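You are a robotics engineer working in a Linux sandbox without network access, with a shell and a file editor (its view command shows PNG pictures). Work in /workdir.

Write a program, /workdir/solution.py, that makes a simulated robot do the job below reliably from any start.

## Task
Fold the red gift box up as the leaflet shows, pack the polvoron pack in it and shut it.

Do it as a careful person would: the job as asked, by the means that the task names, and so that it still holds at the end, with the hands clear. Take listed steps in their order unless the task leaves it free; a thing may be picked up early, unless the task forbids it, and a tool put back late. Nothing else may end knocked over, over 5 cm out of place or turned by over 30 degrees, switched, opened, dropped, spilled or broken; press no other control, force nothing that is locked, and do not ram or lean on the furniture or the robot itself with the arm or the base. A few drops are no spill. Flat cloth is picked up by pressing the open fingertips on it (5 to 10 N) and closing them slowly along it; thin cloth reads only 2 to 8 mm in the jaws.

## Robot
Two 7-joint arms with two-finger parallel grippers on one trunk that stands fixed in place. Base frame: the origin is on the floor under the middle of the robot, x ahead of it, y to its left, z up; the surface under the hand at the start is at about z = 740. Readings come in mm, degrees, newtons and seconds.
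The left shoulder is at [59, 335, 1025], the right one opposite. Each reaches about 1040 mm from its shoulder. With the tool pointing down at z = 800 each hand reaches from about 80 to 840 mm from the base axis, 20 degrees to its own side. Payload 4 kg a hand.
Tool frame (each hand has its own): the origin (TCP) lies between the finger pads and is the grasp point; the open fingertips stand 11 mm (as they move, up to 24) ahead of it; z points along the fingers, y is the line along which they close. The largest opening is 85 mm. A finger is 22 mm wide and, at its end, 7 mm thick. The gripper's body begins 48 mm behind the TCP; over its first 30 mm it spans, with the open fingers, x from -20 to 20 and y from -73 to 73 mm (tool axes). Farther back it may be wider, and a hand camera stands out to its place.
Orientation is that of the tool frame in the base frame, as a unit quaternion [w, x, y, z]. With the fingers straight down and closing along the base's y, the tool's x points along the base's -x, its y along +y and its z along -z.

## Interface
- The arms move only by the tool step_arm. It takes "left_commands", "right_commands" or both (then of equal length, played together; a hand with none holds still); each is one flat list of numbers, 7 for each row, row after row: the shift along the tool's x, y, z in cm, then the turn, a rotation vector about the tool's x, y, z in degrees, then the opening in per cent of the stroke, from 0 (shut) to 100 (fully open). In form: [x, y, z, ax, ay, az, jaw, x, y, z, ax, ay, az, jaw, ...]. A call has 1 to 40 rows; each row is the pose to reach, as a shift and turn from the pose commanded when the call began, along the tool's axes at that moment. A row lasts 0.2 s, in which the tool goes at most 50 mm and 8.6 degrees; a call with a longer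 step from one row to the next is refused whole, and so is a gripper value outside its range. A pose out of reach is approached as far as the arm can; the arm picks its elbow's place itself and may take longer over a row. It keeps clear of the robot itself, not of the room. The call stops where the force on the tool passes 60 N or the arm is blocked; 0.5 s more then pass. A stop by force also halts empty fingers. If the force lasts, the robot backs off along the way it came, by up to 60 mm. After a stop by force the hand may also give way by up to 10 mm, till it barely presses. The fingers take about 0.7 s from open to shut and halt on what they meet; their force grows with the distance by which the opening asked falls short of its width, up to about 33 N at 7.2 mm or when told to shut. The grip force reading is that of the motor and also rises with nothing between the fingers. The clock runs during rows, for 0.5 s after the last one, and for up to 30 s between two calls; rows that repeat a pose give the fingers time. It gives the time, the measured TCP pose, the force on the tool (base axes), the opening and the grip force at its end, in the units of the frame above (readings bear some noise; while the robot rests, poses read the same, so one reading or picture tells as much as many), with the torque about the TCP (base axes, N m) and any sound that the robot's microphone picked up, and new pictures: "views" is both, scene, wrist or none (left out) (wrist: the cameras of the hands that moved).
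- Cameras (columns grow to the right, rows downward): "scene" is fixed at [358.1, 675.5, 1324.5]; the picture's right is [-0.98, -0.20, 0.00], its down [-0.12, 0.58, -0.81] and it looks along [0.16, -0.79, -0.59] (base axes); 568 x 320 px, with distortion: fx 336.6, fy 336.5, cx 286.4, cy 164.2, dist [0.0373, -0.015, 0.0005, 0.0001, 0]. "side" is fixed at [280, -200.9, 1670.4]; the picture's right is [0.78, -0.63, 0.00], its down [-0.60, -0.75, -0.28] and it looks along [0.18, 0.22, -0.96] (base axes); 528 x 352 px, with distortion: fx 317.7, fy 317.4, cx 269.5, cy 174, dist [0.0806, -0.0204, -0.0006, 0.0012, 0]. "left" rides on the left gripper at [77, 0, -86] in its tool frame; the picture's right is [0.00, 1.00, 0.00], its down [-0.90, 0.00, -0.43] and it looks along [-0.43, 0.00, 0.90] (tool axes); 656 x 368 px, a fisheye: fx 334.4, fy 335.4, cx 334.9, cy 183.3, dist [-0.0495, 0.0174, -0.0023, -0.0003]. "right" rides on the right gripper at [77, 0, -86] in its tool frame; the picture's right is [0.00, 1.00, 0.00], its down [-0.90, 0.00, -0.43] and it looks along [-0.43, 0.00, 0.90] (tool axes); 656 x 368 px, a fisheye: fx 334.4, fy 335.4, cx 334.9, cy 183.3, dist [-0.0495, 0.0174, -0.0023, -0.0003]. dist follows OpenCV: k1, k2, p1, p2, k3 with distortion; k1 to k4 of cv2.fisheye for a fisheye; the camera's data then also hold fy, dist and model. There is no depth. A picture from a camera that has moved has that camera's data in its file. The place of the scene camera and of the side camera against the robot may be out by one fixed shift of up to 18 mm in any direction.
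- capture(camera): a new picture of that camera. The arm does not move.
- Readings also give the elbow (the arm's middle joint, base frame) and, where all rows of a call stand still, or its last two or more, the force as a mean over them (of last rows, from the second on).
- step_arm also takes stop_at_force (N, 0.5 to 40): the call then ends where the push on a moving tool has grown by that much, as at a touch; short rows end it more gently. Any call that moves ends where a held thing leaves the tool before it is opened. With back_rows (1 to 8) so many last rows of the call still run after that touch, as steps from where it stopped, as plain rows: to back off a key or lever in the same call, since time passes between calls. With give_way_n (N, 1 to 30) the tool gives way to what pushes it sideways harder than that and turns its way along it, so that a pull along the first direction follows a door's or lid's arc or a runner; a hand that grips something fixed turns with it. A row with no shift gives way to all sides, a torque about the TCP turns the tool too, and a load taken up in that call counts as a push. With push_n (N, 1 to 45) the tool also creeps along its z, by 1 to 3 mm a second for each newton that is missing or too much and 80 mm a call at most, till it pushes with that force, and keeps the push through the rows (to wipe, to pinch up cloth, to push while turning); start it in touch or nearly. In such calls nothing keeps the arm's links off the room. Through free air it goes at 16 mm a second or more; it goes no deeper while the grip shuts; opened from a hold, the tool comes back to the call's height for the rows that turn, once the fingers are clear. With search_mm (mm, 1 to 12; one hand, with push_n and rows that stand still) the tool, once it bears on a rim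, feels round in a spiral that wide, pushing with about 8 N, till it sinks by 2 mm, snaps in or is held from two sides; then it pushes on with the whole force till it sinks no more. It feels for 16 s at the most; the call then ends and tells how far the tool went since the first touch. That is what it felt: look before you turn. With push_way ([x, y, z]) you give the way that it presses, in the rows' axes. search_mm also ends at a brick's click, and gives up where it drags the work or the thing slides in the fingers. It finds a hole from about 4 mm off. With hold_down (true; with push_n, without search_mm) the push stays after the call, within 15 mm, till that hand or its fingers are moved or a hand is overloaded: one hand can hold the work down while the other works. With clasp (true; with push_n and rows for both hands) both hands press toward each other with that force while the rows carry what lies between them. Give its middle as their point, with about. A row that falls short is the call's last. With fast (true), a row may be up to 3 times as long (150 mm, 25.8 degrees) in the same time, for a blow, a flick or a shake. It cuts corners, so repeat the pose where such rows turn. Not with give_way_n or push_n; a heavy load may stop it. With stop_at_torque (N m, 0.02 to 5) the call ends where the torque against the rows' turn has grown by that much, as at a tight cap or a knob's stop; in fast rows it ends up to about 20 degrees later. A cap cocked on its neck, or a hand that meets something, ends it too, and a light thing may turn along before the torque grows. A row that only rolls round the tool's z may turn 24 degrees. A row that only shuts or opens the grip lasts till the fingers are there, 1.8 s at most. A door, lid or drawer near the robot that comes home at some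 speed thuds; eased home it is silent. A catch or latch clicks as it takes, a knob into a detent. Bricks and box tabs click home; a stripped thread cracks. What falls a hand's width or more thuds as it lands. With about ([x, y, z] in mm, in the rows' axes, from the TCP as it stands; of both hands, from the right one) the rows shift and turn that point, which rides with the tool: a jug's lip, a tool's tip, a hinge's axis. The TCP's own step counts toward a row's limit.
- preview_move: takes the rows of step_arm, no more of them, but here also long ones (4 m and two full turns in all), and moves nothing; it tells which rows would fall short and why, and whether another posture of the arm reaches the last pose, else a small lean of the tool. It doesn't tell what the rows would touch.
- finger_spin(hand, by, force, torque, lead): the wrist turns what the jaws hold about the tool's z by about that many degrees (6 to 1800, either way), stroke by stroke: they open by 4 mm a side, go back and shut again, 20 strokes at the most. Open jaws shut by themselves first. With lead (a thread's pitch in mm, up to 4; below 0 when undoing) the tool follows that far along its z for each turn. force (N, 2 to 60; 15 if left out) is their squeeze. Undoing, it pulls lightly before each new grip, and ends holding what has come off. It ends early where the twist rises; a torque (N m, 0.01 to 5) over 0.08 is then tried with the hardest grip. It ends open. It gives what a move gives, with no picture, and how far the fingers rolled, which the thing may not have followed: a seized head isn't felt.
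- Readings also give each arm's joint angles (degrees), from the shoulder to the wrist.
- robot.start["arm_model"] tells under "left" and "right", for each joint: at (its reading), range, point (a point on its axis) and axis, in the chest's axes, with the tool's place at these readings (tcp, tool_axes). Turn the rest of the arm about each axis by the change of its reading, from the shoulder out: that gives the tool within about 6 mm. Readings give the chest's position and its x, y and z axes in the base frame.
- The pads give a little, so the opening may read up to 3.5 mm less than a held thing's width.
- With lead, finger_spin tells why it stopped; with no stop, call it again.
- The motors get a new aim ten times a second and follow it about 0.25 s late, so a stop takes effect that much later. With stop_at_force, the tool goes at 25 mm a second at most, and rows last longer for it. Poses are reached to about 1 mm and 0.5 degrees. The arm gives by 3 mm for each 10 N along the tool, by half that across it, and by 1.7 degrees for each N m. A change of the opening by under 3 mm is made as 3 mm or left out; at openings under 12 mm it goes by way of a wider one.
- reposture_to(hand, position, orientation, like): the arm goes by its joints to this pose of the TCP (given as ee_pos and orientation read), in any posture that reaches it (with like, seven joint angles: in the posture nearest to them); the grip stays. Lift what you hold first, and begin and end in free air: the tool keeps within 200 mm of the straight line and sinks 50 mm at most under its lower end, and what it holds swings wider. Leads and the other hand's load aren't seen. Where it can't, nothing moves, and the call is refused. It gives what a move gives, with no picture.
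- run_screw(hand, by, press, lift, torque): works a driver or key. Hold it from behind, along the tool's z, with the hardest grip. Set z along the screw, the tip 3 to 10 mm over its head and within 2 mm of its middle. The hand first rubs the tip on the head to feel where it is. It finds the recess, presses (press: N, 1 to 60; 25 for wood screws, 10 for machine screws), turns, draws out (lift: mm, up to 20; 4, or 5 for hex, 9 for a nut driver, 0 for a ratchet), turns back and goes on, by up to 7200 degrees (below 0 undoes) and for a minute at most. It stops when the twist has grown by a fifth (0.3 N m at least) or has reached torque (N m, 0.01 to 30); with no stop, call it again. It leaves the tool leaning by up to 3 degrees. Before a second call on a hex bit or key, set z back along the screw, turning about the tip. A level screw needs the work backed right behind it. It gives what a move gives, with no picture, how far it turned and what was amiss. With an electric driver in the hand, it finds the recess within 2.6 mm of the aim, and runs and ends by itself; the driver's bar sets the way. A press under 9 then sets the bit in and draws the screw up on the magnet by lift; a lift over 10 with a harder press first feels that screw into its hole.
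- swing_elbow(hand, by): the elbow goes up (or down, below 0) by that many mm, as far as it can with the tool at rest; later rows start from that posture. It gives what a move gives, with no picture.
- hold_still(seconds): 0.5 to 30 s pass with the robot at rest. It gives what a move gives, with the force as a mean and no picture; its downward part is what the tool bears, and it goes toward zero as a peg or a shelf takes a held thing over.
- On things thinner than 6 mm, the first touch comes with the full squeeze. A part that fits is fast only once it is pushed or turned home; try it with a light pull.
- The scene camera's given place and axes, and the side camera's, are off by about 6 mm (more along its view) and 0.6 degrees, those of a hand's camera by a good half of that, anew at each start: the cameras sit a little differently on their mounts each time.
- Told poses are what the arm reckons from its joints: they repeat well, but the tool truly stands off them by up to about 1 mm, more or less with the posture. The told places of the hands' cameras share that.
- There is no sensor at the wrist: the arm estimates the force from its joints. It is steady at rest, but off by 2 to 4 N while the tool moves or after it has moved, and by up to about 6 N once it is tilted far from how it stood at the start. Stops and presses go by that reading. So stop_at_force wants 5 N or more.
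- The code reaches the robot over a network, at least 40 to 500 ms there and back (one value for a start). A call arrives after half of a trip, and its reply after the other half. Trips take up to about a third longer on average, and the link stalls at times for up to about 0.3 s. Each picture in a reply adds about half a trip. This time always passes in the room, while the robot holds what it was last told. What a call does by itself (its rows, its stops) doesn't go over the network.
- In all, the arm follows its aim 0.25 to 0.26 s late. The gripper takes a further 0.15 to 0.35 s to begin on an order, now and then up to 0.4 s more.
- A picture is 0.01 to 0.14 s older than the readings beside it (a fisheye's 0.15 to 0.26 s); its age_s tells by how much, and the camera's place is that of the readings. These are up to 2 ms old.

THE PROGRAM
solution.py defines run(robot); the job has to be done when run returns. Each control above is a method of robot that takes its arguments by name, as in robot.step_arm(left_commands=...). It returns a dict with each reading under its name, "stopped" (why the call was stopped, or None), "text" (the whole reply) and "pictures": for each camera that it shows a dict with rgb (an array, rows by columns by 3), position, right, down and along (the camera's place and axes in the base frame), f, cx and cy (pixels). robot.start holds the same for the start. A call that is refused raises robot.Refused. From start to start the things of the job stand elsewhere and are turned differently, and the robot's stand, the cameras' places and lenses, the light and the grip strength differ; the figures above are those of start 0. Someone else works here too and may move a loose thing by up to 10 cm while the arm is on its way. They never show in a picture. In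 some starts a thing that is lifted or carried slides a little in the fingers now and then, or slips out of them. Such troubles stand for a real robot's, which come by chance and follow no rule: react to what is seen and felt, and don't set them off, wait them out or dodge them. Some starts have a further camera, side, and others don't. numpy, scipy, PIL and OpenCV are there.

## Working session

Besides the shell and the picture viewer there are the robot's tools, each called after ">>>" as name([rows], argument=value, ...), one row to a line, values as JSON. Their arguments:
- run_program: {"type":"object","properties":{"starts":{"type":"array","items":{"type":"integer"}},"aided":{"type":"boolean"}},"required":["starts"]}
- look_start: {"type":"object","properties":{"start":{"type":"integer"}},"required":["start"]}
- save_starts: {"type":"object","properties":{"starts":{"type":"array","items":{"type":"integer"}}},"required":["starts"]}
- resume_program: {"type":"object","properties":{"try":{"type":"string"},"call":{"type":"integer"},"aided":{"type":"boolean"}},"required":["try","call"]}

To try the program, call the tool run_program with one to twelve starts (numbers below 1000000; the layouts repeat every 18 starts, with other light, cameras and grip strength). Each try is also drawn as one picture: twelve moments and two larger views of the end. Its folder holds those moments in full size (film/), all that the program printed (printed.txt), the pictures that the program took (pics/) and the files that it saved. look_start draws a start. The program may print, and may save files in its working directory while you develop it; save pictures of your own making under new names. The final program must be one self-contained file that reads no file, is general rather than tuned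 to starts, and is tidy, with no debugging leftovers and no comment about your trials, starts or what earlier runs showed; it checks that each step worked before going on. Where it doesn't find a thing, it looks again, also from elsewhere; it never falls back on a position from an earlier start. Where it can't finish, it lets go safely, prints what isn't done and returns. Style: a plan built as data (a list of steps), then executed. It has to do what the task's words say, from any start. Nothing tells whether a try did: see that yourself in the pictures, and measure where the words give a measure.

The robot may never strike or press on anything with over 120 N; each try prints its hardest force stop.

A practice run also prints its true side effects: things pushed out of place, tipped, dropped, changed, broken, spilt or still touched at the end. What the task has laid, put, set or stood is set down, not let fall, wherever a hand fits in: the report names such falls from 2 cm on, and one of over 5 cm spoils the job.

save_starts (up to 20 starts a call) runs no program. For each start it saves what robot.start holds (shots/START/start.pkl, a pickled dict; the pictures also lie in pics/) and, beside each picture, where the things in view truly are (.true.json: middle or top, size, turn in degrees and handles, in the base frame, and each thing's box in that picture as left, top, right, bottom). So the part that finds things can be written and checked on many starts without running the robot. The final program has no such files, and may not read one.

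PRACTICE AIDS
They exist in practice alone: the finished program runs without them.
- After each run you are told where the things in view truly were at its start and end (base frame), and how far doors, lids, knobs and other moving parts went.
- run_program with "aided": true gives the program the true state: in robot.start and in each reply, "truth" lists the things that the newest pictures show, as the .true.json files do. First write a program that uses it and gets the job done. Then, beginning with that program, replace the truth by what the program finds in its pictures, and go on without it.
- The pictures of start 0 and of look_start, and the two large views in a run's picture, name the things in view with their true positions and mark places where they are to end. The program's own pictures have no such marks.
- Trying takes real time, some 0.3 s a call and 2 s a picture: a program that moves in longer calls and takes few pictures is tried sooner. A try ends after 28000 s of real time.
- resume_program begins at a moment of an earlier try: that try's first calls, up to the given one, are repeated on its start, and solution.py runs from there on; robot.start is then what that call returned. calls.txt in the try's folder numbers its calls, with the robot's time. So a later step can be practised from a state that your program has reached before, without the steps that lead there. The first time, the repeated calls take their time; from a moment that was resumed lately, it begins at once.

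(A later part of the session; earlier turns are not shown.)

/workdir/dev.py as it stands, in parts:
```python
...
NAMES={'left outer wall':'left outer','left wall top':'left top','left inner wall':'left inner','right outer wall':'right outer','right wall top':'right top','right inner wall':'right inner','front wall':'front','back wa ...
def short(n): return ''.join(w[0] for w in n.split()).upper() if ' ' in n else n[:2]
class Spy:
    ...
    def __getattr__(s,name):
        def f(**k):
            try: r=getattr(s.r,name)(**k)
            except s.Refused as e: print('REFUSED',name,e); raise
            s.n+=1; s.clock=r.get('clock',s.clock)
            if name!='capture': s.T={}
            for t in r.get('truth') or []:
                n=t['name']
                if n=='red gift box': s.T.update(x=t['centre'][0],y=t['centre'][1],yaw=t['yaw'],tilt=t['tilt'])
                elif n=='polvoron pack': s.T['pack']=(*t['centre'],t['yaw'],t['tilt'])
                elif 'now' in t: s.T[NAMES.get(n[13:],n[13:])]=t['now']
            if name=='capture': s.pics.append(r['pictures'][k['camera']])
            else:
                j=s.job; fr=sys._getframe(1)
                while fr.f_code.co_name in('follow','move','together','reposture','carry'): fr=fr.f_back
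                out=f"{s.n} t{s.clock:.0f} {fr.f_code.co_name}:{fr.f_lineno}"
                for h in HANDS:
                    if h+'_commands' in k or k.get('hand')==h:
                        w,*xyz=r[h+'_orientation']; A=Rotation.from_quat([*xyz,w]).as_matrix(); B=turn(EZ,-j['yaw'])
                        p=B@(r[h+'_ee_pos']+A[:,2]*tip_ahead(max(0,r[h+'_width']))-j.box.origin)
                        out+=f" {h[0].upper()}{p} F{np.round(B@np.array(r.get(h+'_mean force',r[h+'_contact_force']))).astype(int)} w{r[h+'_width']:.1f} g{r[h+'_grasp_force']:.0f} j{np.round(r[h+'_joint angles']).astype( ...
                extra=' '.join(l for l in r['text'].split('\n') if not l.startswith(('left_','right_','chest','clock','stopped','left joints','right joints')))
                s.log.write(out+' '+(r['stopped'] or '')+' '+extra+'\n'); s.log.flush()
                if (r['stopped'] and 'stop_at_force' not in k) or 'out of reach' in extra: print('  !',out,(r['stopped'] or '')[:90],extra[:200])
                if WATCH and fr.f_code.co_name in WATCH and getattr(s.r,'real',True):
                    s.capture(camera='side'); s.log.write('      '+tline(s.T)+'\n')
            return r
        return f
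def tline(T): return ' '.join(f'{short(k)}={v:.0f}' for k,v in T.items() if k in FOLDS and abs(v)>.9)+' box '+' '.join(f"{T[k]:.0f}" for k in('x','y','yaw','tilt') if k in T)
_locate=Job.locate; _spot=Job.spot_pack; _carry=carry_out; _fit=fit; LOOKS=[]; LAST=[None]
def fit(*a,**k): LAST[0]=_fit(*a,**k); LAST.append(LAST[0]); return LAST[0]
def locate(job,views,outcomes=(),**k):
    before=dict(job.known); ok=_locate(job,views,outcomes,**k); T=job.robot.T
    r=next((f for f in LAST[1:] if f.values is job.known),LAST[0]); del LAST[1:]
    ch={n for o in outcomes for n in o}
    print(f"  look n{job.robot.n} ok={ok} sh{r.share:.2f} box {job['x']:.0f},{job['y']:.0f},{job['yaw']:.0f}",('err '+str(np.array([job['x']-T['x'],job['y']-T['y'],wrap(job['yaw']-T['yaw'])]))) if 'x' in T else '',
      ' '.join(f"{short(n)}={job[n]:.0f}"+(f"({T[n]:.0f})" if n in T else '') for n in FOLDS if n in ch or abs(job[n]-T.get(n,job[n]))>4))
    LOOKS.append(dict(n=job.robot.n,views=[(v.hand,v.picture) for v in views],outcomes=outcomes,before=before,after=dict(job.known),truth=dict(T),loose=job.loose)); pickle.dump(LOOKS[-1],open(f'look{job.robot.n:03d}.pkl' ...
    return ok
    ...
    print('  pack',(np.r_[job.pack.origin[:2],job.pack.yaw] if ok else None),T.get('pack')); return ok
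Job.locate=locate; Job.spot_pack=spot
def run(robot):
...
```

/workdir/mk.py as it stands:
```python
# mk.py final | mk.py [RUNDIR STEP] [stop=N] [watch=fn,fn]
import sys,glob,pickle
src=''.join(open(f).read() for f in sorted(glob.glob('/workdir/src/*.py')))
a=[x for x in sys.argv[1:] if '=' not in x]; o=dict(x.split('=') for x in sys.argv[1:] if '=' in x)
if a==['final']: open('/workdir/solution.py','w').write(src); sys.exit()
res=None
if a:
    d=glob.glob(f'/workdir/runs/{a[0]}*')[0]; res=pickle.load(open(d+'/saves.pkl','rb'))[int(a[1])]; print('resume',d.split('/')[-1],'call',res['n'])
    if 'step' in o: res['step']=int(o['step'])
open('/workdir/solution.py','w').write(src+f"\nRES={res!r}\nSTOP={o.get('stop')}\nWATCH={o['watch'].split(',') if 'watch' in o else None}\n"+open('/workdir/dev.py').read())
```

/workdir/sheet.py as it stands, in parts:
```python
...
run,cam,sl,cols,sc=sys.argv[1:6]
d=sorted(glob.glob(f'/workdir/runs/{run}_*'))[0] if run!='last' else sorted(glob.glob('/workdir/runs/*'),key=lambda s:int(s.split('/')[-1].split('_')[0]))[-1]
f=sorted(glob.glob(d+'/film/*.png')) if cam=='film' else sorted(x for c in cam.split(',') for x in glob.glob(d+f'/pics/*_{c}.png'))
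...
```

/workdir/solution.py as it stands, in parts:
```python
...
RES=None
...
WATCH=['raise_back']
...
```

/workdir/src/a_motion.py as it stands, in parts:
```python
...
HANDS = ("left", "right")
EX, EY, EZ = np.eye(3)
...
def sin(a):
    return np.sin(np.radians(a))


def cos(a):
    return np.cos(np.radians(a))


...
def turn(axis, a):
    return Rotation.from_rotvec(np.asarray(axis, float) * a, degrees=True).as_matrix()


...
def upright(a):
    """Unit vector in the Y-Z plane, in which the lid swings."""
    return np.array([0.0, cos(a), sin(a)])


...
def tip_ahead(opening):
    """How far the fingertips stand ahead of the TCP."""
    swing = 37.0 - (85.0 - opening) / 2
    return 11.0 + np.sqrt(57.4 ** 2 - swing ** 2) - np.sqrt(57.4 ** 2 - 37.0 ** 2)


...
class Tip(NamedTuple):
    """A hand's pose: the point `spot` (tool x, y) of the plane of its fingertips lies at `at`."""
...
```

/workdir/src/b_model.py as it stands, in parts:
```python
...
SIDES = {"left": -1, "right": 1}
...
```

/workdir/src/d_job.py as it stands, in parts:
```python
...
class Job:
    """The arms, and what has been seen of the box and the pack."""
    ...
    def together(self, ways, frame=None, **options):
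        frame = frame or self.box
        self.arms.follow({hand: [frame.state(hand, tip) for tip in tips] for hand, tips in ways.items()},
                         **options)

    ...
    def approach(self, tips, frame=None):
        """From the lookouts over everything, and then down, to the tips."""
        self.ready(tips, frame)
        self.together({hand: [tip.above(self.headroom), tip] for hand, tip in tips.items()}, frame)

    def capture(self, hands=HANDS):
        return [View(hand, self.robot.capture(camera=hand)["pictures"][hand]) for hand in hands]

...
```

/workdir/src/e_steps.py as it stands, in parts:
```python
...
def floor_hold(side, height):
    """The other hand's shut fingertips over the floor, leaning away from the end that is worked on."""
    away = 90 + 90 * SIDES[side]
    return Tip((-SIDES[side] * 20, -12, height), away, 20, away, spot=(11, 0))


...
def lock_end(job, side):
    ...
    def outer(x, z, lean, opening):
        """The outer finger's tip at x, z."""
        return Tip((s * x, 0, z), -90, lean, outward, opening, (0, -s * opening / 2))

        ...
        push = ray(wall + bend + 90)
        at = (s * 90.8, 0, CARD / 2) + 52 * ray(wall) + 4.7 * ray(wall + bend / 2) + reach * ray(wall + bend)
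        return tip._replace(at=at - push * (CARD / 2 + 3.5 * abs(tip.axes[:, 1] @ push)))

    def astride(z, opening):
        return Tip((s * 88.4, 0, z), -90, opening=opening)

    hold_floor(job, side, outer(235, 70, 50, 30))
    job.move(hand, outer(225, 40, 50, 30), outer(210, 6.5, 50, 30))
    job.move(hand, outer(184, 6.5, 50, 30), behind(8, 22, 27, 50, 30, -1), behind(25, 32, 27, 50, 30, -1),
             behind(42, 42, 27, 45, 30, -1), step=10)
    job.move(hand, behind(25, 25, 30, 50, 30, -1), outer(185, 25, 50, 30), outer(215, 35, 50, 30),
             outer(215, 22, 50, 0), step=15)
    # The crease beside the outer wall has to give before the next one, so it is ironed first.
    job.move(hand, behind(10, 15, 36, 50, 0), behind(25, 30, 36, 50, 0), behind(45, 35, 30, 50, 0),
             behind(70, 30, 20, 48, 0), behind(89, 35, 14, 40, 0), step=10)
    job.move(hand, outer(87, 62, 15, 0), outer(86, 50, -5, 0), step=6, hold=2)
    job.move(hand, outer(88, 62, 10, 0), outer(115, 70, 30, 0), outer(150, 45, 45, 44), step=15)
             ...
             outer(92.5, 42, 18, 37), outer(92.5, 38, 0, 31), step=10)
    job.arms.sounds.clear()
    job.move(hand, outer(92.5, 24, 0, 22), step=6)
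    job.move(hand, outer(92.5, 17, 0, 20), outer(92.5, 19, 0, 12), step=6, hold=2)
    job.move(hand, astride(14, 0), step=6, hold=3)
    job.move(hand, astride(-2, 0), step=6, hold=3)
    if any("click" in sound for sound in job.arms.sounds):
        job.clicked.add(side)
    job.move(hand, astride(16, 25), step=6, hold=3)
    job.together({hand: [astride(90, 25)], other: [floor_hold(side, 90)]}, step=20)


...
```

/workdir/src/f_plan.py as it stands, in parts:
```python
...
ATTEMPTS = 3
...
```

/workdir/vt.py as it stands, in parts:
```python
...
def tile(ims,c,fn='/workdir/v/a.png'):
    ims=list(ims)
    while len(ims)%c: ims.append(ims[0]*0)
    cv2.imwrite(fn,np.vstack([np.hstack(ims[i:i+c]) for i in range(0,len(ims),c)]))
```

View /workdir/runs/036_start14/film.png

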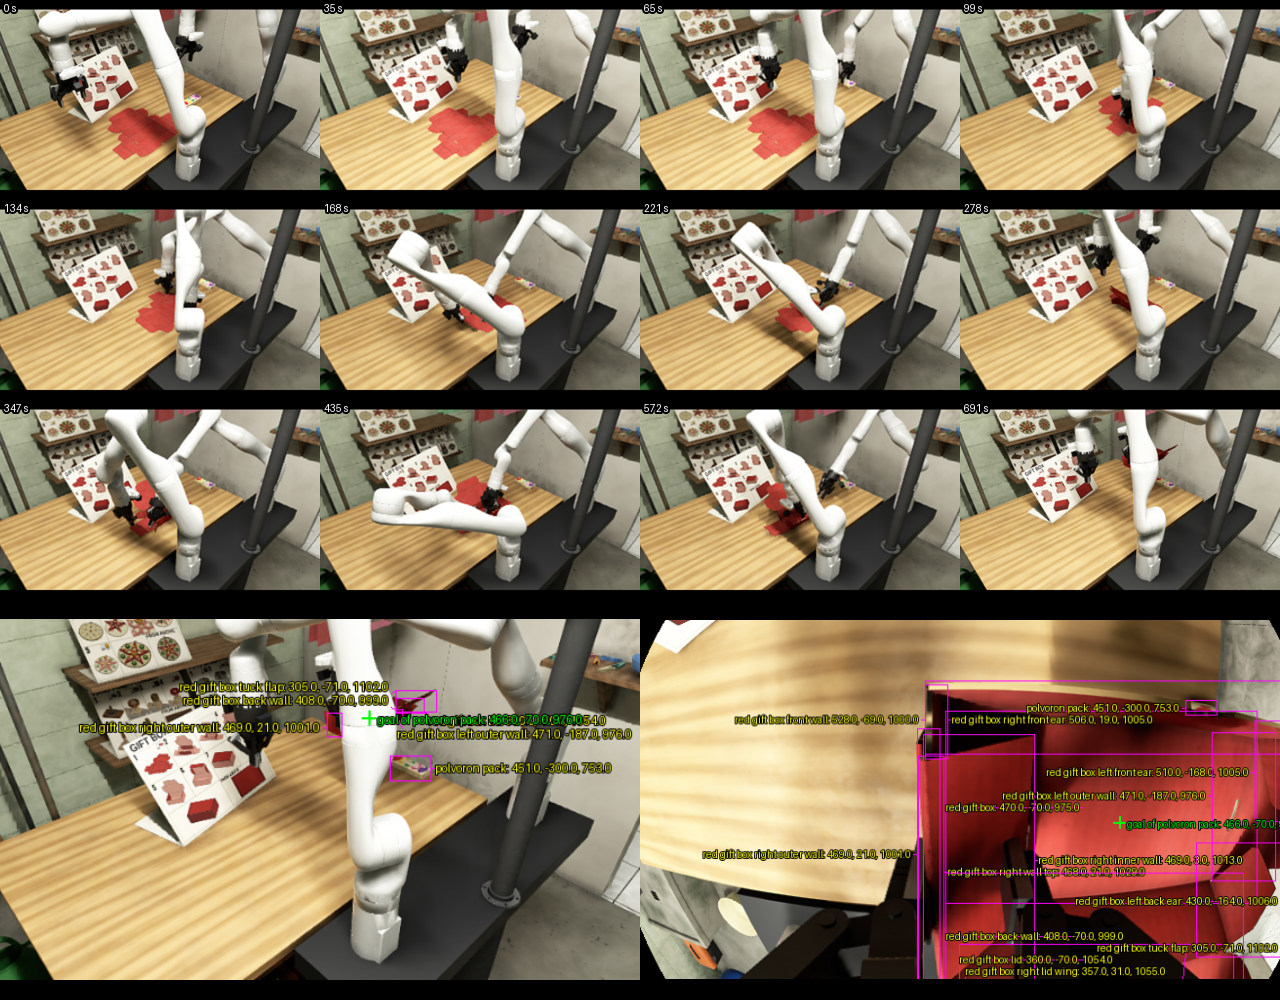

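```bash
cd /workdir && python3 - <<'E'
s=open('dev.py').read()
s=s.replace("""                if WATCH and fr.f_code.co_name in WATCH and getattr(s.r,'real',True):
                    s.capture(camera='side'); s.log.write('      '+tline(s.T)+'\\n')""","""                if WATCH and fr.f_code.co_name in WATCH and getattr(s.r,'real',True):
                    for cam in CAMS:
                        try: s.capture(camera=cam)
                        except Exception: pass
                    s.log.write('      '+tline(s.T)+'\\n'); TRACE.append((s.n,fr.f_lineno,dict(s.T),{k:v for k,v in r.items() if k.startswith(HANDS)},dict(j.known))); pickle.dump(TRACE,open('trace.pkl','wb'))""")
s=s.replace("def short(n)","TRACE=[]\ndef short(n)")
s=s.replace("Job.locate=locate;","""_move=Job.move
def move(job,hand,*tips,**k):
    if SPLIT and sys._getframe(1).f_code.co_name in WATCH:
        for t in tips: _move(job,hand,t,**k)
    else: _move(job,hand,*tips,**k)
Job.move=move
Job.locate=locate;""")
s=s.replace("    if RES:\n        first","    global ATTEMPTS\n    ATTEMPTS=TRIES\n    if RES:\n        first")
open('dev.py','w').write(s)
s=open('mk.py').read()
s=s.replace("""WATCH={o['watch'].split(',') if 'watch' in o else None}\\n\"""","""WATCH={o['watch'].split(',') if 'watch' in o else None}\\nSPLIT={o.get('split',0)}\\nTRIES={o.get('tries',3)}\\nCAMS={o.get('cams','side').split(',')}\\n\"""")
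open('mk.py','w').write(s)
E
cat > sec.py <<'E'
# sec.py RUN side [i0:i1] : X-Z sections from trace.pkl
import sys,glob,pickle
exec(open('/workdir/vt.py').read())
d=sorted(glob.glob(f'/workdir/runs/{sys.argv[1]}*'))[-1] if sys.argv[1]!='last' else sorted(glob.glob('/workdir/runs/*'))[-1]
side=sys.argv[2]; s=SIDES[side]; tr=pickle.load(open(d+'/trace.pkl','rb'))
if len(sys.argv)>3: tr=tr[slice(*[int(x) if x else None for x in sys.argv[3].split(':')])]
x0,x1=(20,150) if len(sys.argv)<5 else map(int,sys.argv[4].split(','))
sc=2.0 if x1-x0<150 else 1.3; ims=[]; last={}
for n,ln,T,r,K in tr:
    last.update(T); T=last
    im=np.full((int(125*sc),int((x1-x0)*sc),3),255,np.uint8)
    P=lambda p:np.round(np.c_[(np.array(p)[:,0]-x0)*sc,(118-np.array(p)[:,1])*sc]*16).astype(np.int32)
    o,t,i=(T.get(f'{side} {k}',0) for k in('outer','top','inner')); E=lambda a:np.array([cos(a),sin(a)])
    a=np.array([90.8,.85]); b=a+52*E(o); c=b+4.7*E(o+t); e=c+50.5*E(o+t+i)
    cv2.polylines(im,[P([(0,.85),a,b,c,e])],False,(0,0,220),2,cv2.LINE_AA,4)
    cv2.polylines(im,[P([(88.4,2),(88.4,50.5)])],False,(0,160,255),2,cv2.LINE_AA,4)
    w,*xyz=r[side+'_orientation']; A=Rotation.from_quat([*xyz,w]).as_matrix(); B=turn(EZ,-T['yaw']); W=max(0,r[side+'_width'])
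    p=B@(r[side+'_ee_pos']+A[:,2]*tip_ahead(W)-np.array([T['x'],T['y'],740])); A=B@A
    for f in(1,-1):
        q=[p+A[:,1]*f*(W/2+u)-A[:,2]*v for u,v in((0,0),(7,0),(7,7),(13,7),(13,38),(0,38))]
        cv2.polylines(im,[P([(s*k[0],k[2]) for k in q])],True,(60,60,60),1,cv2.LINE_AA,4)
    F=B@np.array(r[side+'_contact_force'])
    cv2.putText(im,f"{n}:{ln} {o:.0f}/{t:.0f}/{i:.0f}",(2,12),0,.42,(0,0,0),1); cv2.putText(im,f"F{s*F[0]:.0f},{F[2]:.0f} w{W:.0f} g{r[side+'_grasp_force']:.0f} fb{T.get('front',0):.0f},{T.get('back',0):.0f}",(2,26),0,.42,(0,0,0),1)
    cv2.rectangle(im,(0,0),(im.shape[1]-1,im.shape[0]-1),(200,200,200)); ims.append(im)
tile(ims,5)
E
python3 mk.py 036_start14 13 stop=14 watch=lock_end split=1 tries=1; cat runs/028*/printed.txt | cut -c1-200 | head -50
```

```text
resume 036_start14 call 251
   T: B=87 F=87 LBe=83 LFe=84 Li=31 Lo=42 Lt=8 RBe=90 RFe=90 Ri=83 Ro=90 Rt=97 box396,148,-90
   T: B=88 F=88 LBe=77 Li=18 Lo=18 Lt=1 RBe=89 RFe=89 Ri=82 Ro=90 Rt=98 box396,148,-90 lid=-30
up t265.1 L[-86.6   0.7  67.8] F[-4 -2  1] w0 j7 135  
   T: B=88 F=88 LBe=90 LFe=90 Li=24 Lo=90 Lt=5 RBe=89 RFe=89 Ri=82 Ro=90 Rt=98 box396,148,-90
iron t267.9 L[-85.8   1.2  53.2] F[-3 -2  6] w0 j7 99  
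   T: B=88 F=88 LBe=89 LFe=89 Li=22 Lo=87 Lt=86 RBe=89 RFe=89 Ri=82 Ro=90 Rt=98 box396,148,-90
   T: B=88 F=88 LBe=85 LFe=85 Li=19 Lo=46 Lt=43 RBe=89 RFe=89 Ri=82 Ro=90 Rt=98 box396,147,-90
90 t273.7 L[-75.3   0.6  54.7] F[-3 -1 -1] w43 j7 129  
   T: B=88 F=88 LBe=89 LFe=89 Li=22 Lo=86 Lt=53 RBe=89 RFe=89 Ri=82 Ro=90 Rt=98 box396,147,-90
120 t276.1 L[-77.2   1.   38.7] F[ 0 -1  1] w32 j7 99  
   T: B=88 F=88 LBe=89 LFe=89 Li=34 Lo=88 Lt=88 RBe=89 RFe=89 Ri=82 Ro=90 Rt=98 box396,147,-90
150 t277.8 L[-81.2   0.7  24.9] F[ 0 -1  2] w22 j7 98  
   T: B=88 F=88 LBe=89 LFe=89 Li=50 Lo=89 Lt=101 RBe=89 RFe=89 Ri=82 Ro=90 Rt=98 box396,147,-90
b t279.8 L[-84.8   1.   19.1] F[ 4 -1 14] w20 j7 94  
   T: B=88 F=88 LBe=90 LFe=90 Li=65 Lo=90 Lt=98 RBe=89 RFe=89 Ri=82 Ro=90 Rt=98 box396,147,-90
d t281.9 L[-88.    1.5  16.9] F[ 5 -2 17] w16 j7 94  
   T: B=88 F=88 LBe=89 LFe=89 Li=94 Lo=89 Lt=79 RBe=89 RFe=89 Ri=82 Ro=90 Rt=98 box396,147,-90
shut t284.4 L[-88.    1.3  15.4] F[0 1 5] w6 j7 98  
   T: B=88 F=88 LBe=90 LFe=90 Li=107 Lo=90 Lt=74 RBe=89 RFe=89 Ri=82 Ro=90 Rt=98 box396,147,-90
press t286.5 L[-87.9   2.    8.7] F[-2  0 28] w6 j7 96  heard: click
   T: B=88 F=88 LBe=90 LFe=90 Li=86 Lo=90 Lt=94 RBe=89 RFe=89 Ri=82 Ro=90 Rt=98 box396,147,-90
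open t288.7 L[-88.4   0.8  16.4] F[0 0 0] w25 j7 98  
   T: B=89 F=89 LBe=89 LFe=89 Li=87 Lo=90 Lt=92 RBe=89 RFe=89 Ri=82 Ro=90 Rt=98 box396,147,-90
```

>>> resume_program(try="036_start14", call=251, aided=true)

```text
start 14: the program ran to its end; ended at 537 s after 76 calls; force stops 1, the hardest at 65 N; side effects: none; picture: runs/037_start14/film.png
truly, at the start (base frame, mm): red gift box middle [349.0, 288.0, 741.0], turned -88.0 degrees; polvoron pack middle [380.0, -75.0, 753.0], turned -90.0 degrees; red gift box inside top [353.0, 288.0, 742.0], turned -88.0 degrees; red gift box right inner wall middle [356.0, 115.0, 741.0], turned to -0.0 degrees (shut 90.0, open 0.0); red gift box right wall top middle [355.0, 143.0, 741.0], turned to -0.0 degrees (shut 90.0, open 0.0); red gift box left inner wall middle [342.0, 461.0, 741.0], turned to -0.0 degrees (shut 90.0, open 0.0); red gift box left lid wing middle [499.0, 396.0, 741.0], turned to 0.0 degrees (shut 90.0, open 0.0); red gift box left back ear middle [420.0, 401.0, 741.0], turned to 0.0 degrees (shut 90.0, open 0.0); red gift box right outer wall middle [354.0, 171.0, 741.0], turned to -0.0 degrees (shut 90.0, open 0.0); red gift box left wall top middle [343.0, 433.0, 741.0], turned to -0.0 degrees (shut 90.0, open 0.0); red gift box right back ear middle [429.0, 181.0, 741.0], turned to 0.0 degrees (shut 90.0, open 0.0); red gift box right front ear middle [278.0, 175.0, 741.0], turned to -0.0 degrees (shut 90.0, open 0.0); red gift box left outer wall middle [344.0, 405.0, 741.0], turned to -0.0 degrees (shut 90.0, open 0.0); red gift box right lid wing middle [508.0, 193.0, 741.0], turned to 0.0 degrees (shut 90.0, open 0.0); red gift box left front ear middle [269.0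, 395.0, 741.0], turned to -0.0 degrees (shut 90.0, open 0.0); red gift box lid middle [502.0, 294.0, 741.0], turned to -0.0 degrees (shut 90.0, open 0.0)
truly, at the end (base frame, mm): red gift box middle [408.0, 149.0, 741.0], turned -90.0 degrees; polvoron pack middle [451.0, -300.0, 753.0], turned -179.0 degrees; red gift box inside top [412.0, 149.0, 742.0], turned -90.0 degrees; red gift box right inner wall middle [409.0, 45.0, 810.0], turned to 58.0 degrees (shut 90.0, open 0.0); red gift box right wall top middle [409.0, 30.0, 788.0], turned to 12.1 degrees (shut 90.0, open 0.0); red gift box right lid wing middle [516.0, 48.0, 825.0], turned to 0.2 degrees (shut 90.0, open 0.0); red gift box left lid wing middle [514.0, 251.0, 825.0], turned to 0.2 degrees (shut 90.0, open 0.0); red gift box right front ear middle [370.0, 55.0, 771.0], turned to 75.7 degrees (shut 90.0, open 0.0); red gift box left front ear middle [368.0, 243.0, 771.0], turned to 75.0 degrees (shut 90.0, open 0.0); red gift box right outer wall middle [409.0, 44.0, 763.0], turned to 58.3 degrees (shut 90.0, open 0.0); red gift box right back ear middle [448.0, 56.0, 771.0], turned to 77.2 degrees (shut 90.0, open 0.0); red gift box tuck flap middle [565.0, 150.0, 875.0], turned to 4.5 degrees (shut 90.0, open 0.0); red gift box left back ear middle [447.0, 243.0, 771.0], turned to 76.1 degrees (shut 90.0, open 0.0); red gift box lid middle [514.0, 150.0, 824.0], turned to -27.0 degrees (shut 90.0, open 0.0); red gift box left inner wall middle [407.0, 321.0, 750.0], turned to 3.5 degrees (shut 90.0, open 0.0); red gift box left wall top middle [407.0, 294.0, 742.0], turned to 12.0 degrees (shut 90.0, open 0.0)
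truly, parts that move: red gift box right inner wall turns from 90 (shut) to 0 (open) degrees: -0 at the start, -0.1 to 102.3 on the way, 58 at the end; red gift box right wall top turns from 90 (shut) to 0 (open) degrees: -0 at the start, -0 to 54.4 on the way, 12.1 at the end; red gift box left inner wall turns from 90 (shut) to 0 (open) degrees: -0 at the start, -0.1 to 17 on the way, 3.5 at the end; red gift box left lid wing turns from 90 (shut) to 0 (open) degrees: 0 at the start, 0 to 0.3 on the way, 0.2 at the end; red gift box left back ear turns from 90 (shut) to 0 (open) degrees: 0 at the start, -81.9 to 150 on the way, 76.1 at the end; red gift box right outer wall turns from 90 (shut) to 0 (open) degrees: -0 at the start, -0 to 105.1 on the way, 58.3 at the end; red gift box left wall top turns from 90 (shut) to 0 (open) degrees: -0 at the start, -0 to 34.4 on the way, 12 at the end; red gift box right back ear turns from 90 (shut) to 0 (open) degrees: 0 at the start, -81.9 to 150.5 on the way, 77.2 at the end
#13 raise and lock the right end n251 t0
  ! 316 t520 lock_end:1027 R[71.8  3.1 48.3] F[5 2 6] w16.8 g11 j[ 33  44 -23  92  21  45 116] stopped in row 3 (right hand): the force on the tool passed its limit at 65 N (the reading stops so far: 1, the hardest at 65 N
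Trouble while trying to raise and lock the right end: stopped in row 3 (right hand): the force on the tool passed its limit at 65 N (the readings are from after the stop); the commanded pose is now the measured one
  look n327 ok=True sh0.93 box 409,149,-90 err [ 1.4 -0.2  0.3] LT=-1(12) LI=14(4) LBE=86(76) RO=58(58) RT=35(12) RI=58(58) RFE=83(76) RBE=85(77)
NOT DONE raise and lock the right end
```

```bash
cd /workdir && python3 sec.py last right 3:31 30,190 && python3 -c "
import cv2;print(cv2.imread('v/a.png').shape)"
```

```text
(972, 1040, 3)
```

View /workdir/v/a.png

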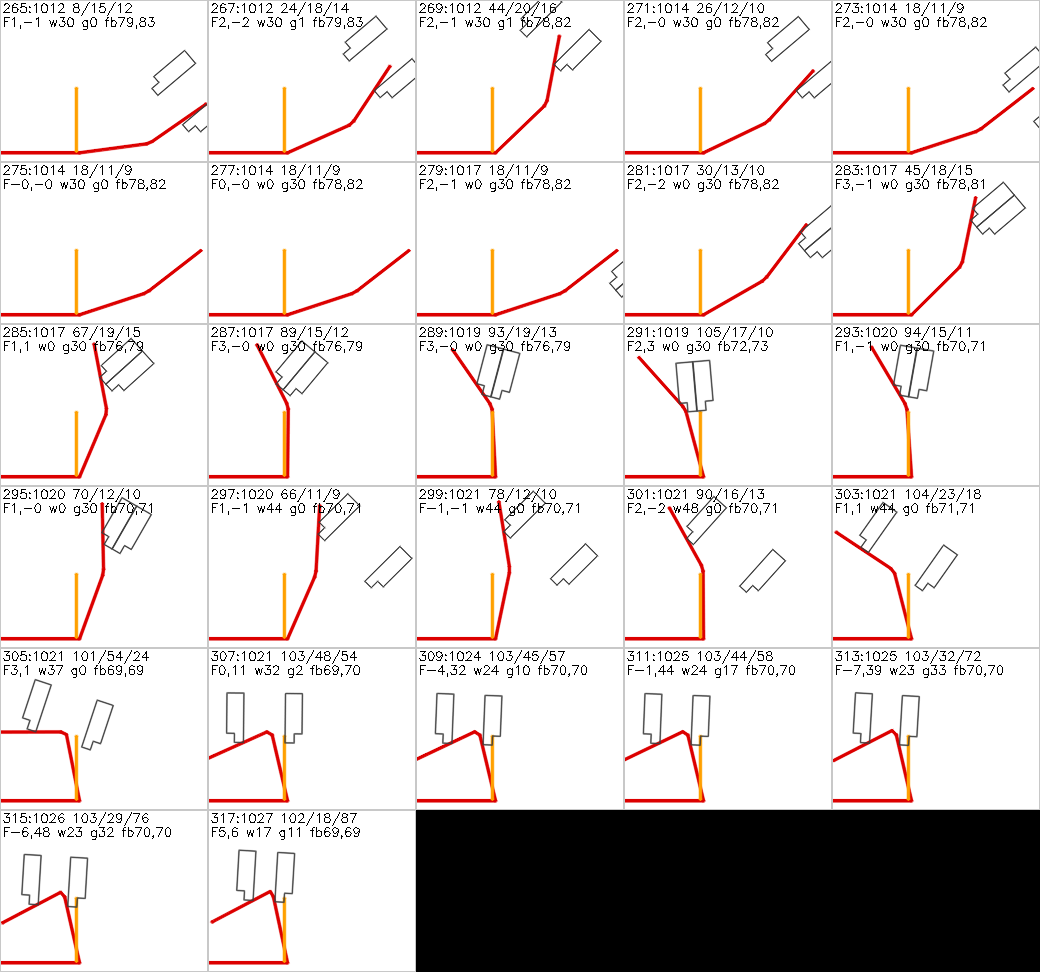

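```bash
cd /workdir && cat > tl.py <<'E'
import sys,glob,pickle
keys=sys.argv[2].split(',') if len(sys.argv)>2 else ['front','back']
for d in sorted(glob.glob(f'/workdir/runs/{sys.argv[1]}*')):
    print(d.split('/')[-1],end=': ')
    for f in sorted(glob.glob(d+'/look*.pkl')):
        L=pickle.load(open(f,'rb')); T=L['truth']
        if abs(T.get(keys[0],0))>30: print(L['n'],' '.join(f"{L['after'][k]:.0f}({T.get(k,float('nan')):.0f})" for k in keys),end=' | ')
    print()
E
python3 tl.py 036; awk '/^#8/{f=1} /^#9/{f=0} f' runs/036_start14/moves.txt | grep -v -E "views_from|roll:|rise:|square_elbow" | cut -c1-150;  awk '/^#7/{f=1} /^#8/{f=0} f' runs/036_start14/moves.txt | grep -v -E "views_from|roll:|rise:|square_elbow" | cut -c1-150
```

```text
036_start1: 123 88(85) -1(0) | 157 88(85) 84(83) | 293 72(71) 70(72) | 298 72(72) 70(74) | 318 72(67) 70(67) | 323 72(67) 70(67) | 
036_start14: 132 87(85) -0(0) | 166 87(84) 86(85) | 309 71(67) 70(nan) | 348 73(72) 69(67) | 353 73(73) 69(67) | 
036_start5: 134 90(87) -1(0) | 168 89(87) 85(84) | 278 86(81) 89(nan) | 283 86(81) 89(nan) | 306 86(70) 89(80) | 311 86(70) 89(80) | 335 86(70) 89(80) | 340 86(70) 89(80) | 
#8 raise the back wall
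134 t237 approach:569 L[  0.  255.9  80.6] F[ 2 -3 -1] w50.3 g0 j[-64  64 -52 108  -4  50  28] R[-25.4 -54.8  70.3] F[ 0 -4 -1] w30.4 g0 j[ 20  37 -32
135 t239 raise_back:914 R[-24.9 -52.3  25.7] F[ 1 -1  0] w30.4 g0 j[ 23  41 -28 107  28  36 -69]  
      fr=85 LFE=-34 tu=16 RFE=-34 box 409 30 -1 0
137 t241 raise_back:915 R[-25.  -52.5  26. ] F[ 2 -2  0] w2.0 g31 j[ 23  41 -28 107  28  36 -69]  
      fr=87 LFE=-34 tu=16 RFE=-34 box 409 31 -2 0
139 t246 raise_back:917 L[  0.6 162.2  63.6] F[ 4  1 -1] w50.3 g1 j[-58  74 -54 114  -8  37  30]  
      tu=19 fr=94 li=6 LFE=-34 ba=5 RFE=-34 box 409 27 -2 6
141 t248 raise_back:919 L[ -0.6 170.4  42.7] F[ 2 -3 -1] w2.0 g31 j[-59  77 -52 112  -6  39  32]  
      tu=2 fr=87 li=15 LFE=-34 ba=9 RFE=-34 box 409 31 -2 1
143 t251 raise_back:920 L[ -0.5  94.2 120.5] F[1 2 0] w2.0 g30 j[-19  30 -40 117  -9  33  -8]  
      fr=89 li=-5 LFE=-34 ba=70 RFE=-34 box 409 27 -2 1
145 t253 raise_back:926 L[  0.3  27.6 120.9] F[1 2 4] w2.0 g31 j[ 20  29 -21 103   9  47 -42]  
      fr=88 li=-34 LFE=-34 ba=119 RFE=-34 box 409 28 -2 0
147 t255 raise_back:927 R[-25.3 -53.   25.6] F[ 2 -2 -1] w70.0 g0 j[ 24  42 -27 107  28  35 -69]  
      fr=85 li=-34 LFE=-34 ba=120 RFE=-34 box 409 27 -2 0
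149 t258 raise_back:928 R[  -0.4 -270.5  150.3] F[ 2 -1 -2] w29.9 g0 j[-54  33 -64 119   6  42 -12]  
      li=-31 ba=116 fr=84 RFE=-34 LFE=-34 box 411 23 -1 0
151 t260 raise_back:929 L[  2.6 -33.9  91.2] F[ 1 -5 33] w3.2 g31 j[ 46  47 -12  76  22  75 -63]  
      tu=-5 li=-40 fr=84 ba=154 RFE=-34 LFE=-34 RBE=-24 LBE=-24 box 411 24 -1 0
153 t262 raise_back:930 L[  2.7 -38.7  78.9] F[ 2 -5 29] w2.4 g31 j[ 49  51 -10  72  22  78 -64]  
      tu=-2 li=-52 fr=84 ba=168 RFE=-34 LFE=-34 RBE=-75 LBE=-75 box 411 25 -1 0
155 t263 raise_back:932 L[  2.9 -43.5  74.5] F[ 2 -7 35] w2.4 g32 j[ 51  54  -9  69  23  82 -64]  
      tu=-3 li=-50 fr=84 ba=170 RFE=-34 LFE=-34 RBE=-82 LBE=-82 box 411 25 -1 0
157 t267 raise_back:933 L[  0.7  93.1 116.3] F[ 1 -1  4] w2.0 g30 j[-29  36 -48 120 -13  29   2]  
      tu=1 li=-29 ba=87 RBE=-42 LBE=-42 fr=84 RFE=-34 box 408 30 -2 0
159 t270 raise_back:934 L[ -0.1  93.2 114. ] F[ 2 -1 -1] w30.4 g0 j[-28  36 -47 119 -12  30   1]  
      tu=4 li=-29 ba=85 RBE=-42 LBE=-42 fr=84 RFE=-34 box 408 25 -2 0
161 t271 raise_back:935 L[ -0.7 142.5 192.9] F[ 2 -3  0] w30.4 g0 j[-41  26 -52 113 -15  48   5]  
      tu=4 li=-29 ba=85 RBE=-42 LBE=-42 fr=84 RFE=-34 LFE=-34 box 408 25 -2 0
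#7 raise the front wall
119 t210 approach:569 L[-25.9  10.3  59.7] F[ 0 -1 -2] w85.2 g0 j[-16  50 -51 124  24   8  51] R[ -25.4 -124.2   61.3] F[ 3 -1  1] w0.0 g30 j[-44  65 
120 t211 raise_front:893 L[-25.7  -5.   19.6] F[ 2 -3 -1] w85.2 g0 j[-10  54 -44 124  25   1  51] R[ -25.2 -120.    30.3] F[ 2 -1  1] w0.0 g30 j[-41  
121 t213 raise_front:894 L[-25.   -5.3   9. ] F[-1  0 24] w85.7 g1 j[ -9  56 -42 124  26  -1  51]  
122 t217 raise_front:895 R[-25.3 -21.   29.4] F[ 2 -6  3] w0.0 g30 j[ -6  50 -44 125  -1  -1 -22]  
123 t219 raise_front:896 L[-25.   30.6   8.9] F[-1 -2 19] w85.7 g1 j[-16  56 -44 126  28   1  53]  
124 t221 raise_front:897 R[-25.   -9.6  12.8] F[ 0 -7 19] w0.0 g30 j[ -3  53 -42 124   0  -4 -22]  
125 t224 raise_front:898 R[-25.3 -72.3  38. ] F[ 1 -2 -1] w0.0 g30 j[-31  65 -55 130  11  -3 -12]  
126 t225 raise_front:899 L[-25.2  40.3  39.4] F[ 2 -2  0] w85.2 g0 j[-20  53 -49 126  27   7  53] R[-25.  -92.   67.6] F[ 1 -1  2] w0.0 g29 j[-36  61 
```

```bash
cd /workdir && python3 - <<'E'
s=open('src/e_steps.py').read()
old=s[s.index("    def astride(z, opening):"):s.index("    job.move(hand, outer(225, 40, 50, 30), outer(210, 6.5, 50, 30))")]
new='''    def astride(z, opening, x=88.4):
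        return Tip((s * x, 0, z), -90, opening=opening)

    # Pinching the far ears and drawing them down holds the box, and both long walls upright.
    job.approach({other: astride(70, 45, -94), hand: outer(235, 70, 50, 30)})
    job.move(other, astride(16, 45, -94), step=15)
    job.move(other, astride(16, 0, -88.4), hold=3)
    job.move(other, astride(-5, 0, -88.4), step=6)
'''
s=s.replace(old,new)
s=s.replace("""    job.move(hand, astride(16, 25), step=6, hold=3)
    job.together({hand: [astride(90, 25)], other: [floor_hold(side, 90)]}, step=20)
""","""    job.together({hand: [astride(16, 25)], other: [astride(8, 35, -90)]}, step=6, hold=3)
    job.together({hand: [astride(90, 25)], other: [astride(90, 35, -90)]}, step=20)
""")
open('src/e_steps.py','w').write(s)
s=open('dev.py').read()
s=s.replace("    before=dict(job.known); ok=_locate(job,views,outcomes,**k); T=job.robot.T\n","""    if SIDE:
        for cam in ('side','scene')[:SIDE]:
            try: job.robot.capture(camera=cam)
            except Exception: pass
    before=dict(job.known); ok=_locate(job,views,outcomes,**k); T=job.robot.T
""")
s=s.replace("if n in ch or abs(job[n]-T.get(n,job[n]))>4))","if n in ch or abs(job[n]-T.get(n,job[n]))>(2.5 if n in('front','back') else 6)))")
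open('dev.py','w').write(s)
s=open('mk.py').read()
s=s.replace("TRIES=","SIDE={o.get('side',0)}\\nTRIES=")
open('mk.py','w').write(s)
E
python3 mk.py 036_start14 13 stop=15 watch=lock_end tries=1 side=1
```

```text
resume 036_start14 call 251
```

>>> resume_program(try="036_start14", call=251, aided=true)

```text
start 14: the program ran to its end; ended at 507 s after 41 calls; force stops 0; side effects: none; picture: runs/038_start14/film.png
truly, at the start (base frame, mm): red gift box middle [349.0, 288.0, 741.0], turned -88.0 degrees; polvoron pack middle [380.0, -75.0, 753.0], turned -90.0 degrees; red gift box inside top [353.0, 288.0, 742.0], turned -88.0 degrees; red gift box right inner wall middle [356.0, 115.0, 741.0], turned to -0.0 degrees (shut 90.0, open 0.0); red gift box right wall top middle [355.0, 143.0, 741.0], turned to -0.0 degrees (shut 90.0, open 0.0); red gift box left inner wall middle [342.0, 461.0, 741.0], turned to -0.0 degrees (shut 90.0, open 0.0); red gift box left lid wing middle [499.0, 396.0, 741.0], turned to 0.0 degrees (shut 90.0, open 0.0); red gift box left back ear middle [420.0, 401.0, 741.0], turned to 0.0 degrees (shut 90.0, open 0.0); red gift box right outer wall middle [354.0, 171.0, 741.0], turned to -0.0 degrees (shut 90.0, open 0.0); red gift box left wall top middle [343.0, 433.0, 741.0], turned to -0.0 degrees (shut 90.0, open 0.0); red gift box right back ear middle [429.0, 181.0, 741.0], turned to 0.0 degrees (shut 90.0, open 0.0); red gift box right front ear middle [278.0, 175.0, 741.0], turned to -0.0 degrees (shut 90.0, open 0.0); red gift box left outer wall middle [344.0, 405.0, 741.0], turned to -0.0 degrees (shut 90.0, open 0.0); red gift box right lid wing middle [508.0, 193.0, 741.0], turned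 to 0.0 degrees (shut 90.0, open 0.0); red gift box left front ear middle [269.0, 395.0, 741.0], turned to -0.0 degrees (shut 90.0, open 0.0); red gift box lid middle [502.0, 294.0, 741.0], turned to -0.0 degrees (shut 90.0, open 0.0)
truly, at the end (base frame, mm): red gift box middle [415.0, 127.0, 741.0], turned -86.0 degrees; polvoron pack middle [451.0, -300.0, 753.0], turned -179.0 degrees; red gift box inside top [419.0, 127.0, 742.0], turned -86.0 degrees; red gift box left lid wing middle [482.0, 234.0, 839.0], turned to 0.2 degrees (shut 90.0, open 0.0); red gift box right lid wing middle [497.0, 31.0, 839.0], turned to 0.2 degrees (shut 90.0, open 0.0); red gift box tuck flap middle [521.0, 135.0, 903.0], turned to 4.5 degrees (shut 90.0, open 0.0); red gift box lid middle [489.0, 133.0, 837.0], turned to -27.1 degrees (shut 90.0, open 0.0); red gift box right front ear middle [388.0, 31.0, 768.0], turned to 74.5 degrees (shut 90.0, open 0.0); red gift box right inner wall middle [426.0, -32.0, 765.0], turned to 30.0 degrees (shut 90.0, open 0.0); red gift box left front ear middle [374.0, 221.0, 768.0], turned to 68.9 degrees (shut 90.0, open 0.0); red gift box left back ear middle [438.0, 225.0, 766.0], turned to 70.2 degrees (shut 90.0, open 0.0); red gift box right back ear middle [451.0, 36.0, 766.0], turned to 77.0 degrees (shut 90.0, open 0.0); red gift box left inner wall middle [402.0, 299.0, 749.0], turned to 3.5 degrees (shut 90.0, open 0.0); red gift box left wall top middle [404.0, 272.0, 742.0], turned to 12.0 degrees (shut 90.0, open 0.0); red gift box right wall top middle [425.0, -17.0, 742.0], turned to 29.1 degrees (shut 90.0, open 0.0); red gift box right outer wall middle [423.0, 10.0, 741.0], turned to 0.2 degrees (shut 90.0, open 0.0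)
truly, parts that move: red gift box right inner wall turns from 90 (shut) to 0 (open) degrees: -0 at the start, -0 to 30.2 on the way, 30 at the end; red gift box right wall top turns from 90 (shut) to 0 (open) degrees: -0 at the start, -0 to 39.4 on the way, 29.1 at the end; red gift box left inner wall turns from 90 (shut) to 0 (open) degrees: -0 at the start, -0 to 3.5 on the way, 3.5 at the end; red gift box left lid wing turns from 90 (shut) to 0 (open) degrees: 0 at the start, 0 to 0.2 on the way, 0.2 at the end; red gift box left back ear turns from 90 (shut) to 0 (open) degrees: 0 at the start, 0 to 78.2 on the way, 70.2 at the end; red gift box right outer wall turns from 90 (shut) to 0 (open) degrees: -0 at the start, -1.9 to 0.2 on the way, 0.2 at the end; red gift box left wall top turns from 90 (shut) to 0 (open) degrees: -0 at the start, -0 to 12 on the way, 12 at the end; red gift box right back ear turns from 90 (shut) to 0 (open) degrees: 0 at the start, 0 to 77.1 on the way, 77 at the end
#13 raise and lock the right end n251 t0
  look n292 ok=True sh0.79 box 415,128,-86 err [ 0.2  0.9 -0.1] LT=-1(12) LI=13(4) LFE=78(69) LBE=86(70) RO=-3(0) RT=28(29) RI=35(30) RFE=75(74) RBE=92(77)
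NOT DONE raise and lock the right end
```

```bash
cd /workdir && cat > mv.sh <<'E'
#!/bin/bash
# mv.sh [run] [from-step] : short move log
d=$(ls -d /workdir/runs/${1:-}* | tail -1)
awk "/^#${2:-}/{f=1} /^#${3:-999} /{f=0} f" $d/moves.txt | grep -v -E "views_from|roll:|rise:|square_elbow" | sed -E 's/ j\[[^]]*\]//g; s/stops so far.*//; s/ +/ /g; s/\[ /[/g' | cut -c1-${W:-170}
E
chmod +x mv.sh; ./mv.sh | sed -E 's/ (li|tu|LW|RW)=-?[0-9]+//g'
```

```text
#13 raise and lock the right end
254 t468 approach:569 L[-93.6 -0.8 69.8] F[1 -2 0] w44.9 g0 R[225.6 -0.2 81.8] F[0 2 0] w29.9 g0 
255 t469 lock_end:1012 L[-94.1 -0.6 15.8] F[1 0 0] w44.9 g0 
 LBE=76 LFE=75 LT=12 LI=4 ba=83 fr=79 RI=7 RT=9 box 406 133 -90 0
257 t471 lock_end:1013 L[-88.3 0.5 16.9] F[0 -1 4] w2.7 g31 
 LBE=78 LFE=78 LT=12 LI=4 RI=7 ba=83 fr=79 RT=9 RFE=74 box 407 125 -89 0
259 t473 lock_end:1014 L[-89. 1.5 6.6] F[-3 -3 28] w3.2 g32 
 LBE=68 LFE=66 LT=12 LI=4 RI=7 ba=92 fr=92 RT=9 RFE=74 box 414 118 -85 1
261 t474 lock_end:1015 R[200.8 -0.6 17.8] F[2 2 1] w29.9 g0 
 LBE=68 LFE=67 RI=7 LT=12 LI=4 RT=9 RFE=74 ba=92 fr=92 RBE=77 box 414 118 -85 1
263 t477 lock_end:1016 R[125.2 -0.4 79.6] F[3 1 -1] w29.9 g0 
 LBE=68 LFE=67 LT=12 LI=4 RFE=74 RI=8 RBE=77 RO=-1 RT=39 ba=92 box 415 118 -85 1
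265 t480 lock_end:1018 R[215.6 -0.3 21.8] F[2 2 0] w0.0 g28 
 LBE=68 LFE=67 LT=12 RI=6 LI=4 RT=29 RO=-2 ba=92 fr=92 RFE=74 RBE=77 box 415 118 -85 1
267 t485 lock_end:1021 R[86.8 -0.1 67.9] F[3 1 0] w0.0 g29 
 LBE=68 LFE=66 LT=12 RFE=74 LI=4 RBE=77 RO=-1 RI=30 RT=30 fr=92 box 416 121 -85 0
269 t488 lock_end:1023 R[85.9 -0.1 50.6] F[3 1 -1] w0.0 g27 
 LBE=68 LFE=66 LT=12 RFE=74 LI=4 RBE=77 fr=92 RI=30 RT=30 box 416 121 -85 0
271 t490 lock_end:1024 R[134.3 0.1 60.9] F[2 3 0] w44.4 g0 
 LBE=68 LFE=67 LT=12 RI=30 RFE=74 LI=4 RT=30 RBE=77 ba=92 box 416 121 -85 0
273 t493 lock_end:1025 R[84.7 0.3 39.9] F[13 -2 6] w32.5 g6 
 LBE=68 LFE=67 RFE=98 LT=12 RBE=77 LI=4 fr=92 RT=29 RI=30 box 416 121 -85 0
275 t495 lock_end:1028 R[88. 3.4 27.4] F[13 4 6] w24.0 g5 
 LBE=68 LFE=67 RFE=99 LT=12 RBE=77 LI=4 fr=92 RT=29 RI=30 ba=92 box 416 121 -85 0
277 t497 lock_end:1029 R[92.1 3.2 21.4] F[11 4 6] w13.3 g4 
 RFE=102 LBE=69 LFE=67 LT=12 RBE=77 LI=4 RT=29 RI=30 fr=92 ba=92 box 416 121 -85 0
279 t498 lock_end:1030 R[93.8 3. 18.4] F[11 3 11] w8.3 g37 
 RFE=103 LBE=69 LFE=67 RBE=77 LT=12 LI=4 RT=29 RI=30 fr=92 ba=92 box 415 121 -85 0
281 t500 lock_end:1031 R[93.8 2.9 18.3] F[20 -4 42] w8.0 g36 
 RFE=103 LBE=69 LFE=67 RBE=77 LT=12 LI=4 RT=29 RI=30 fr=92 ba=92 box 415 121 -85 0
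283 t502 lock_end:1034 L[-89.8 0.3 8.1] F[2 -1 -2] w34.9 g0 R[88.5 0.5 15.9] F[1 0 -1] w25.7 g0 
 RFE=85 LFE=69 LBE=70 RBE=77 LT=12 LI=4 RT=29 RI=30 fr=83 ba=90 box 415 126 -86 0
285 t504 lock_end:1035 L[-90.1 0.1 90.3] F[0 -1 -1] w34.9 g0 R[88.6 0.1 90.4] F[3 1 -1] w25.7 g0 
 RFE=74 LFE=69 LBE=70 RBE=77 RI=30 LT=12 fr=82 LI=4 box 415 127 -86 0
```

```bash
cd /workdir && python3 - <<'E'
s=open('src/e_steps.py').read()
old=s[s.index("    job.approach({other: astride(70, 45, -94)"):s.index("    job.move(hand, outer(184, 6.5, 50, 30)")]
new='''    job.approach({other: astride(70, 45, -94), hand: outer(122, 70, 15, 0)})
    job.together({other: [astride(17, 45, -94)], hand: [outer(122, 12, 15, 0)]}, step=15)
    job.move(hand, outer(122, -3, 15, 0), step=6)
    job.move(other, astride(17, 0, -88.4), hold=3)
    job.move(other, astride(-4, 0, -88.4), step=6)
    job.move(hand, outer(125, 25, 20, 0), outer(200, 55, 45, 30), outer(225, 35, 50, 30), outer(210, 6.5, 50, 30))
'''
s=s.replace(old,new)
open('src/e_steps.py','w').write(s)
E
python3 mk.py 036_start14 13 stop=15 watch=lock_end tries=1 side=1
```

```text
resume 036_start14 call 251
```

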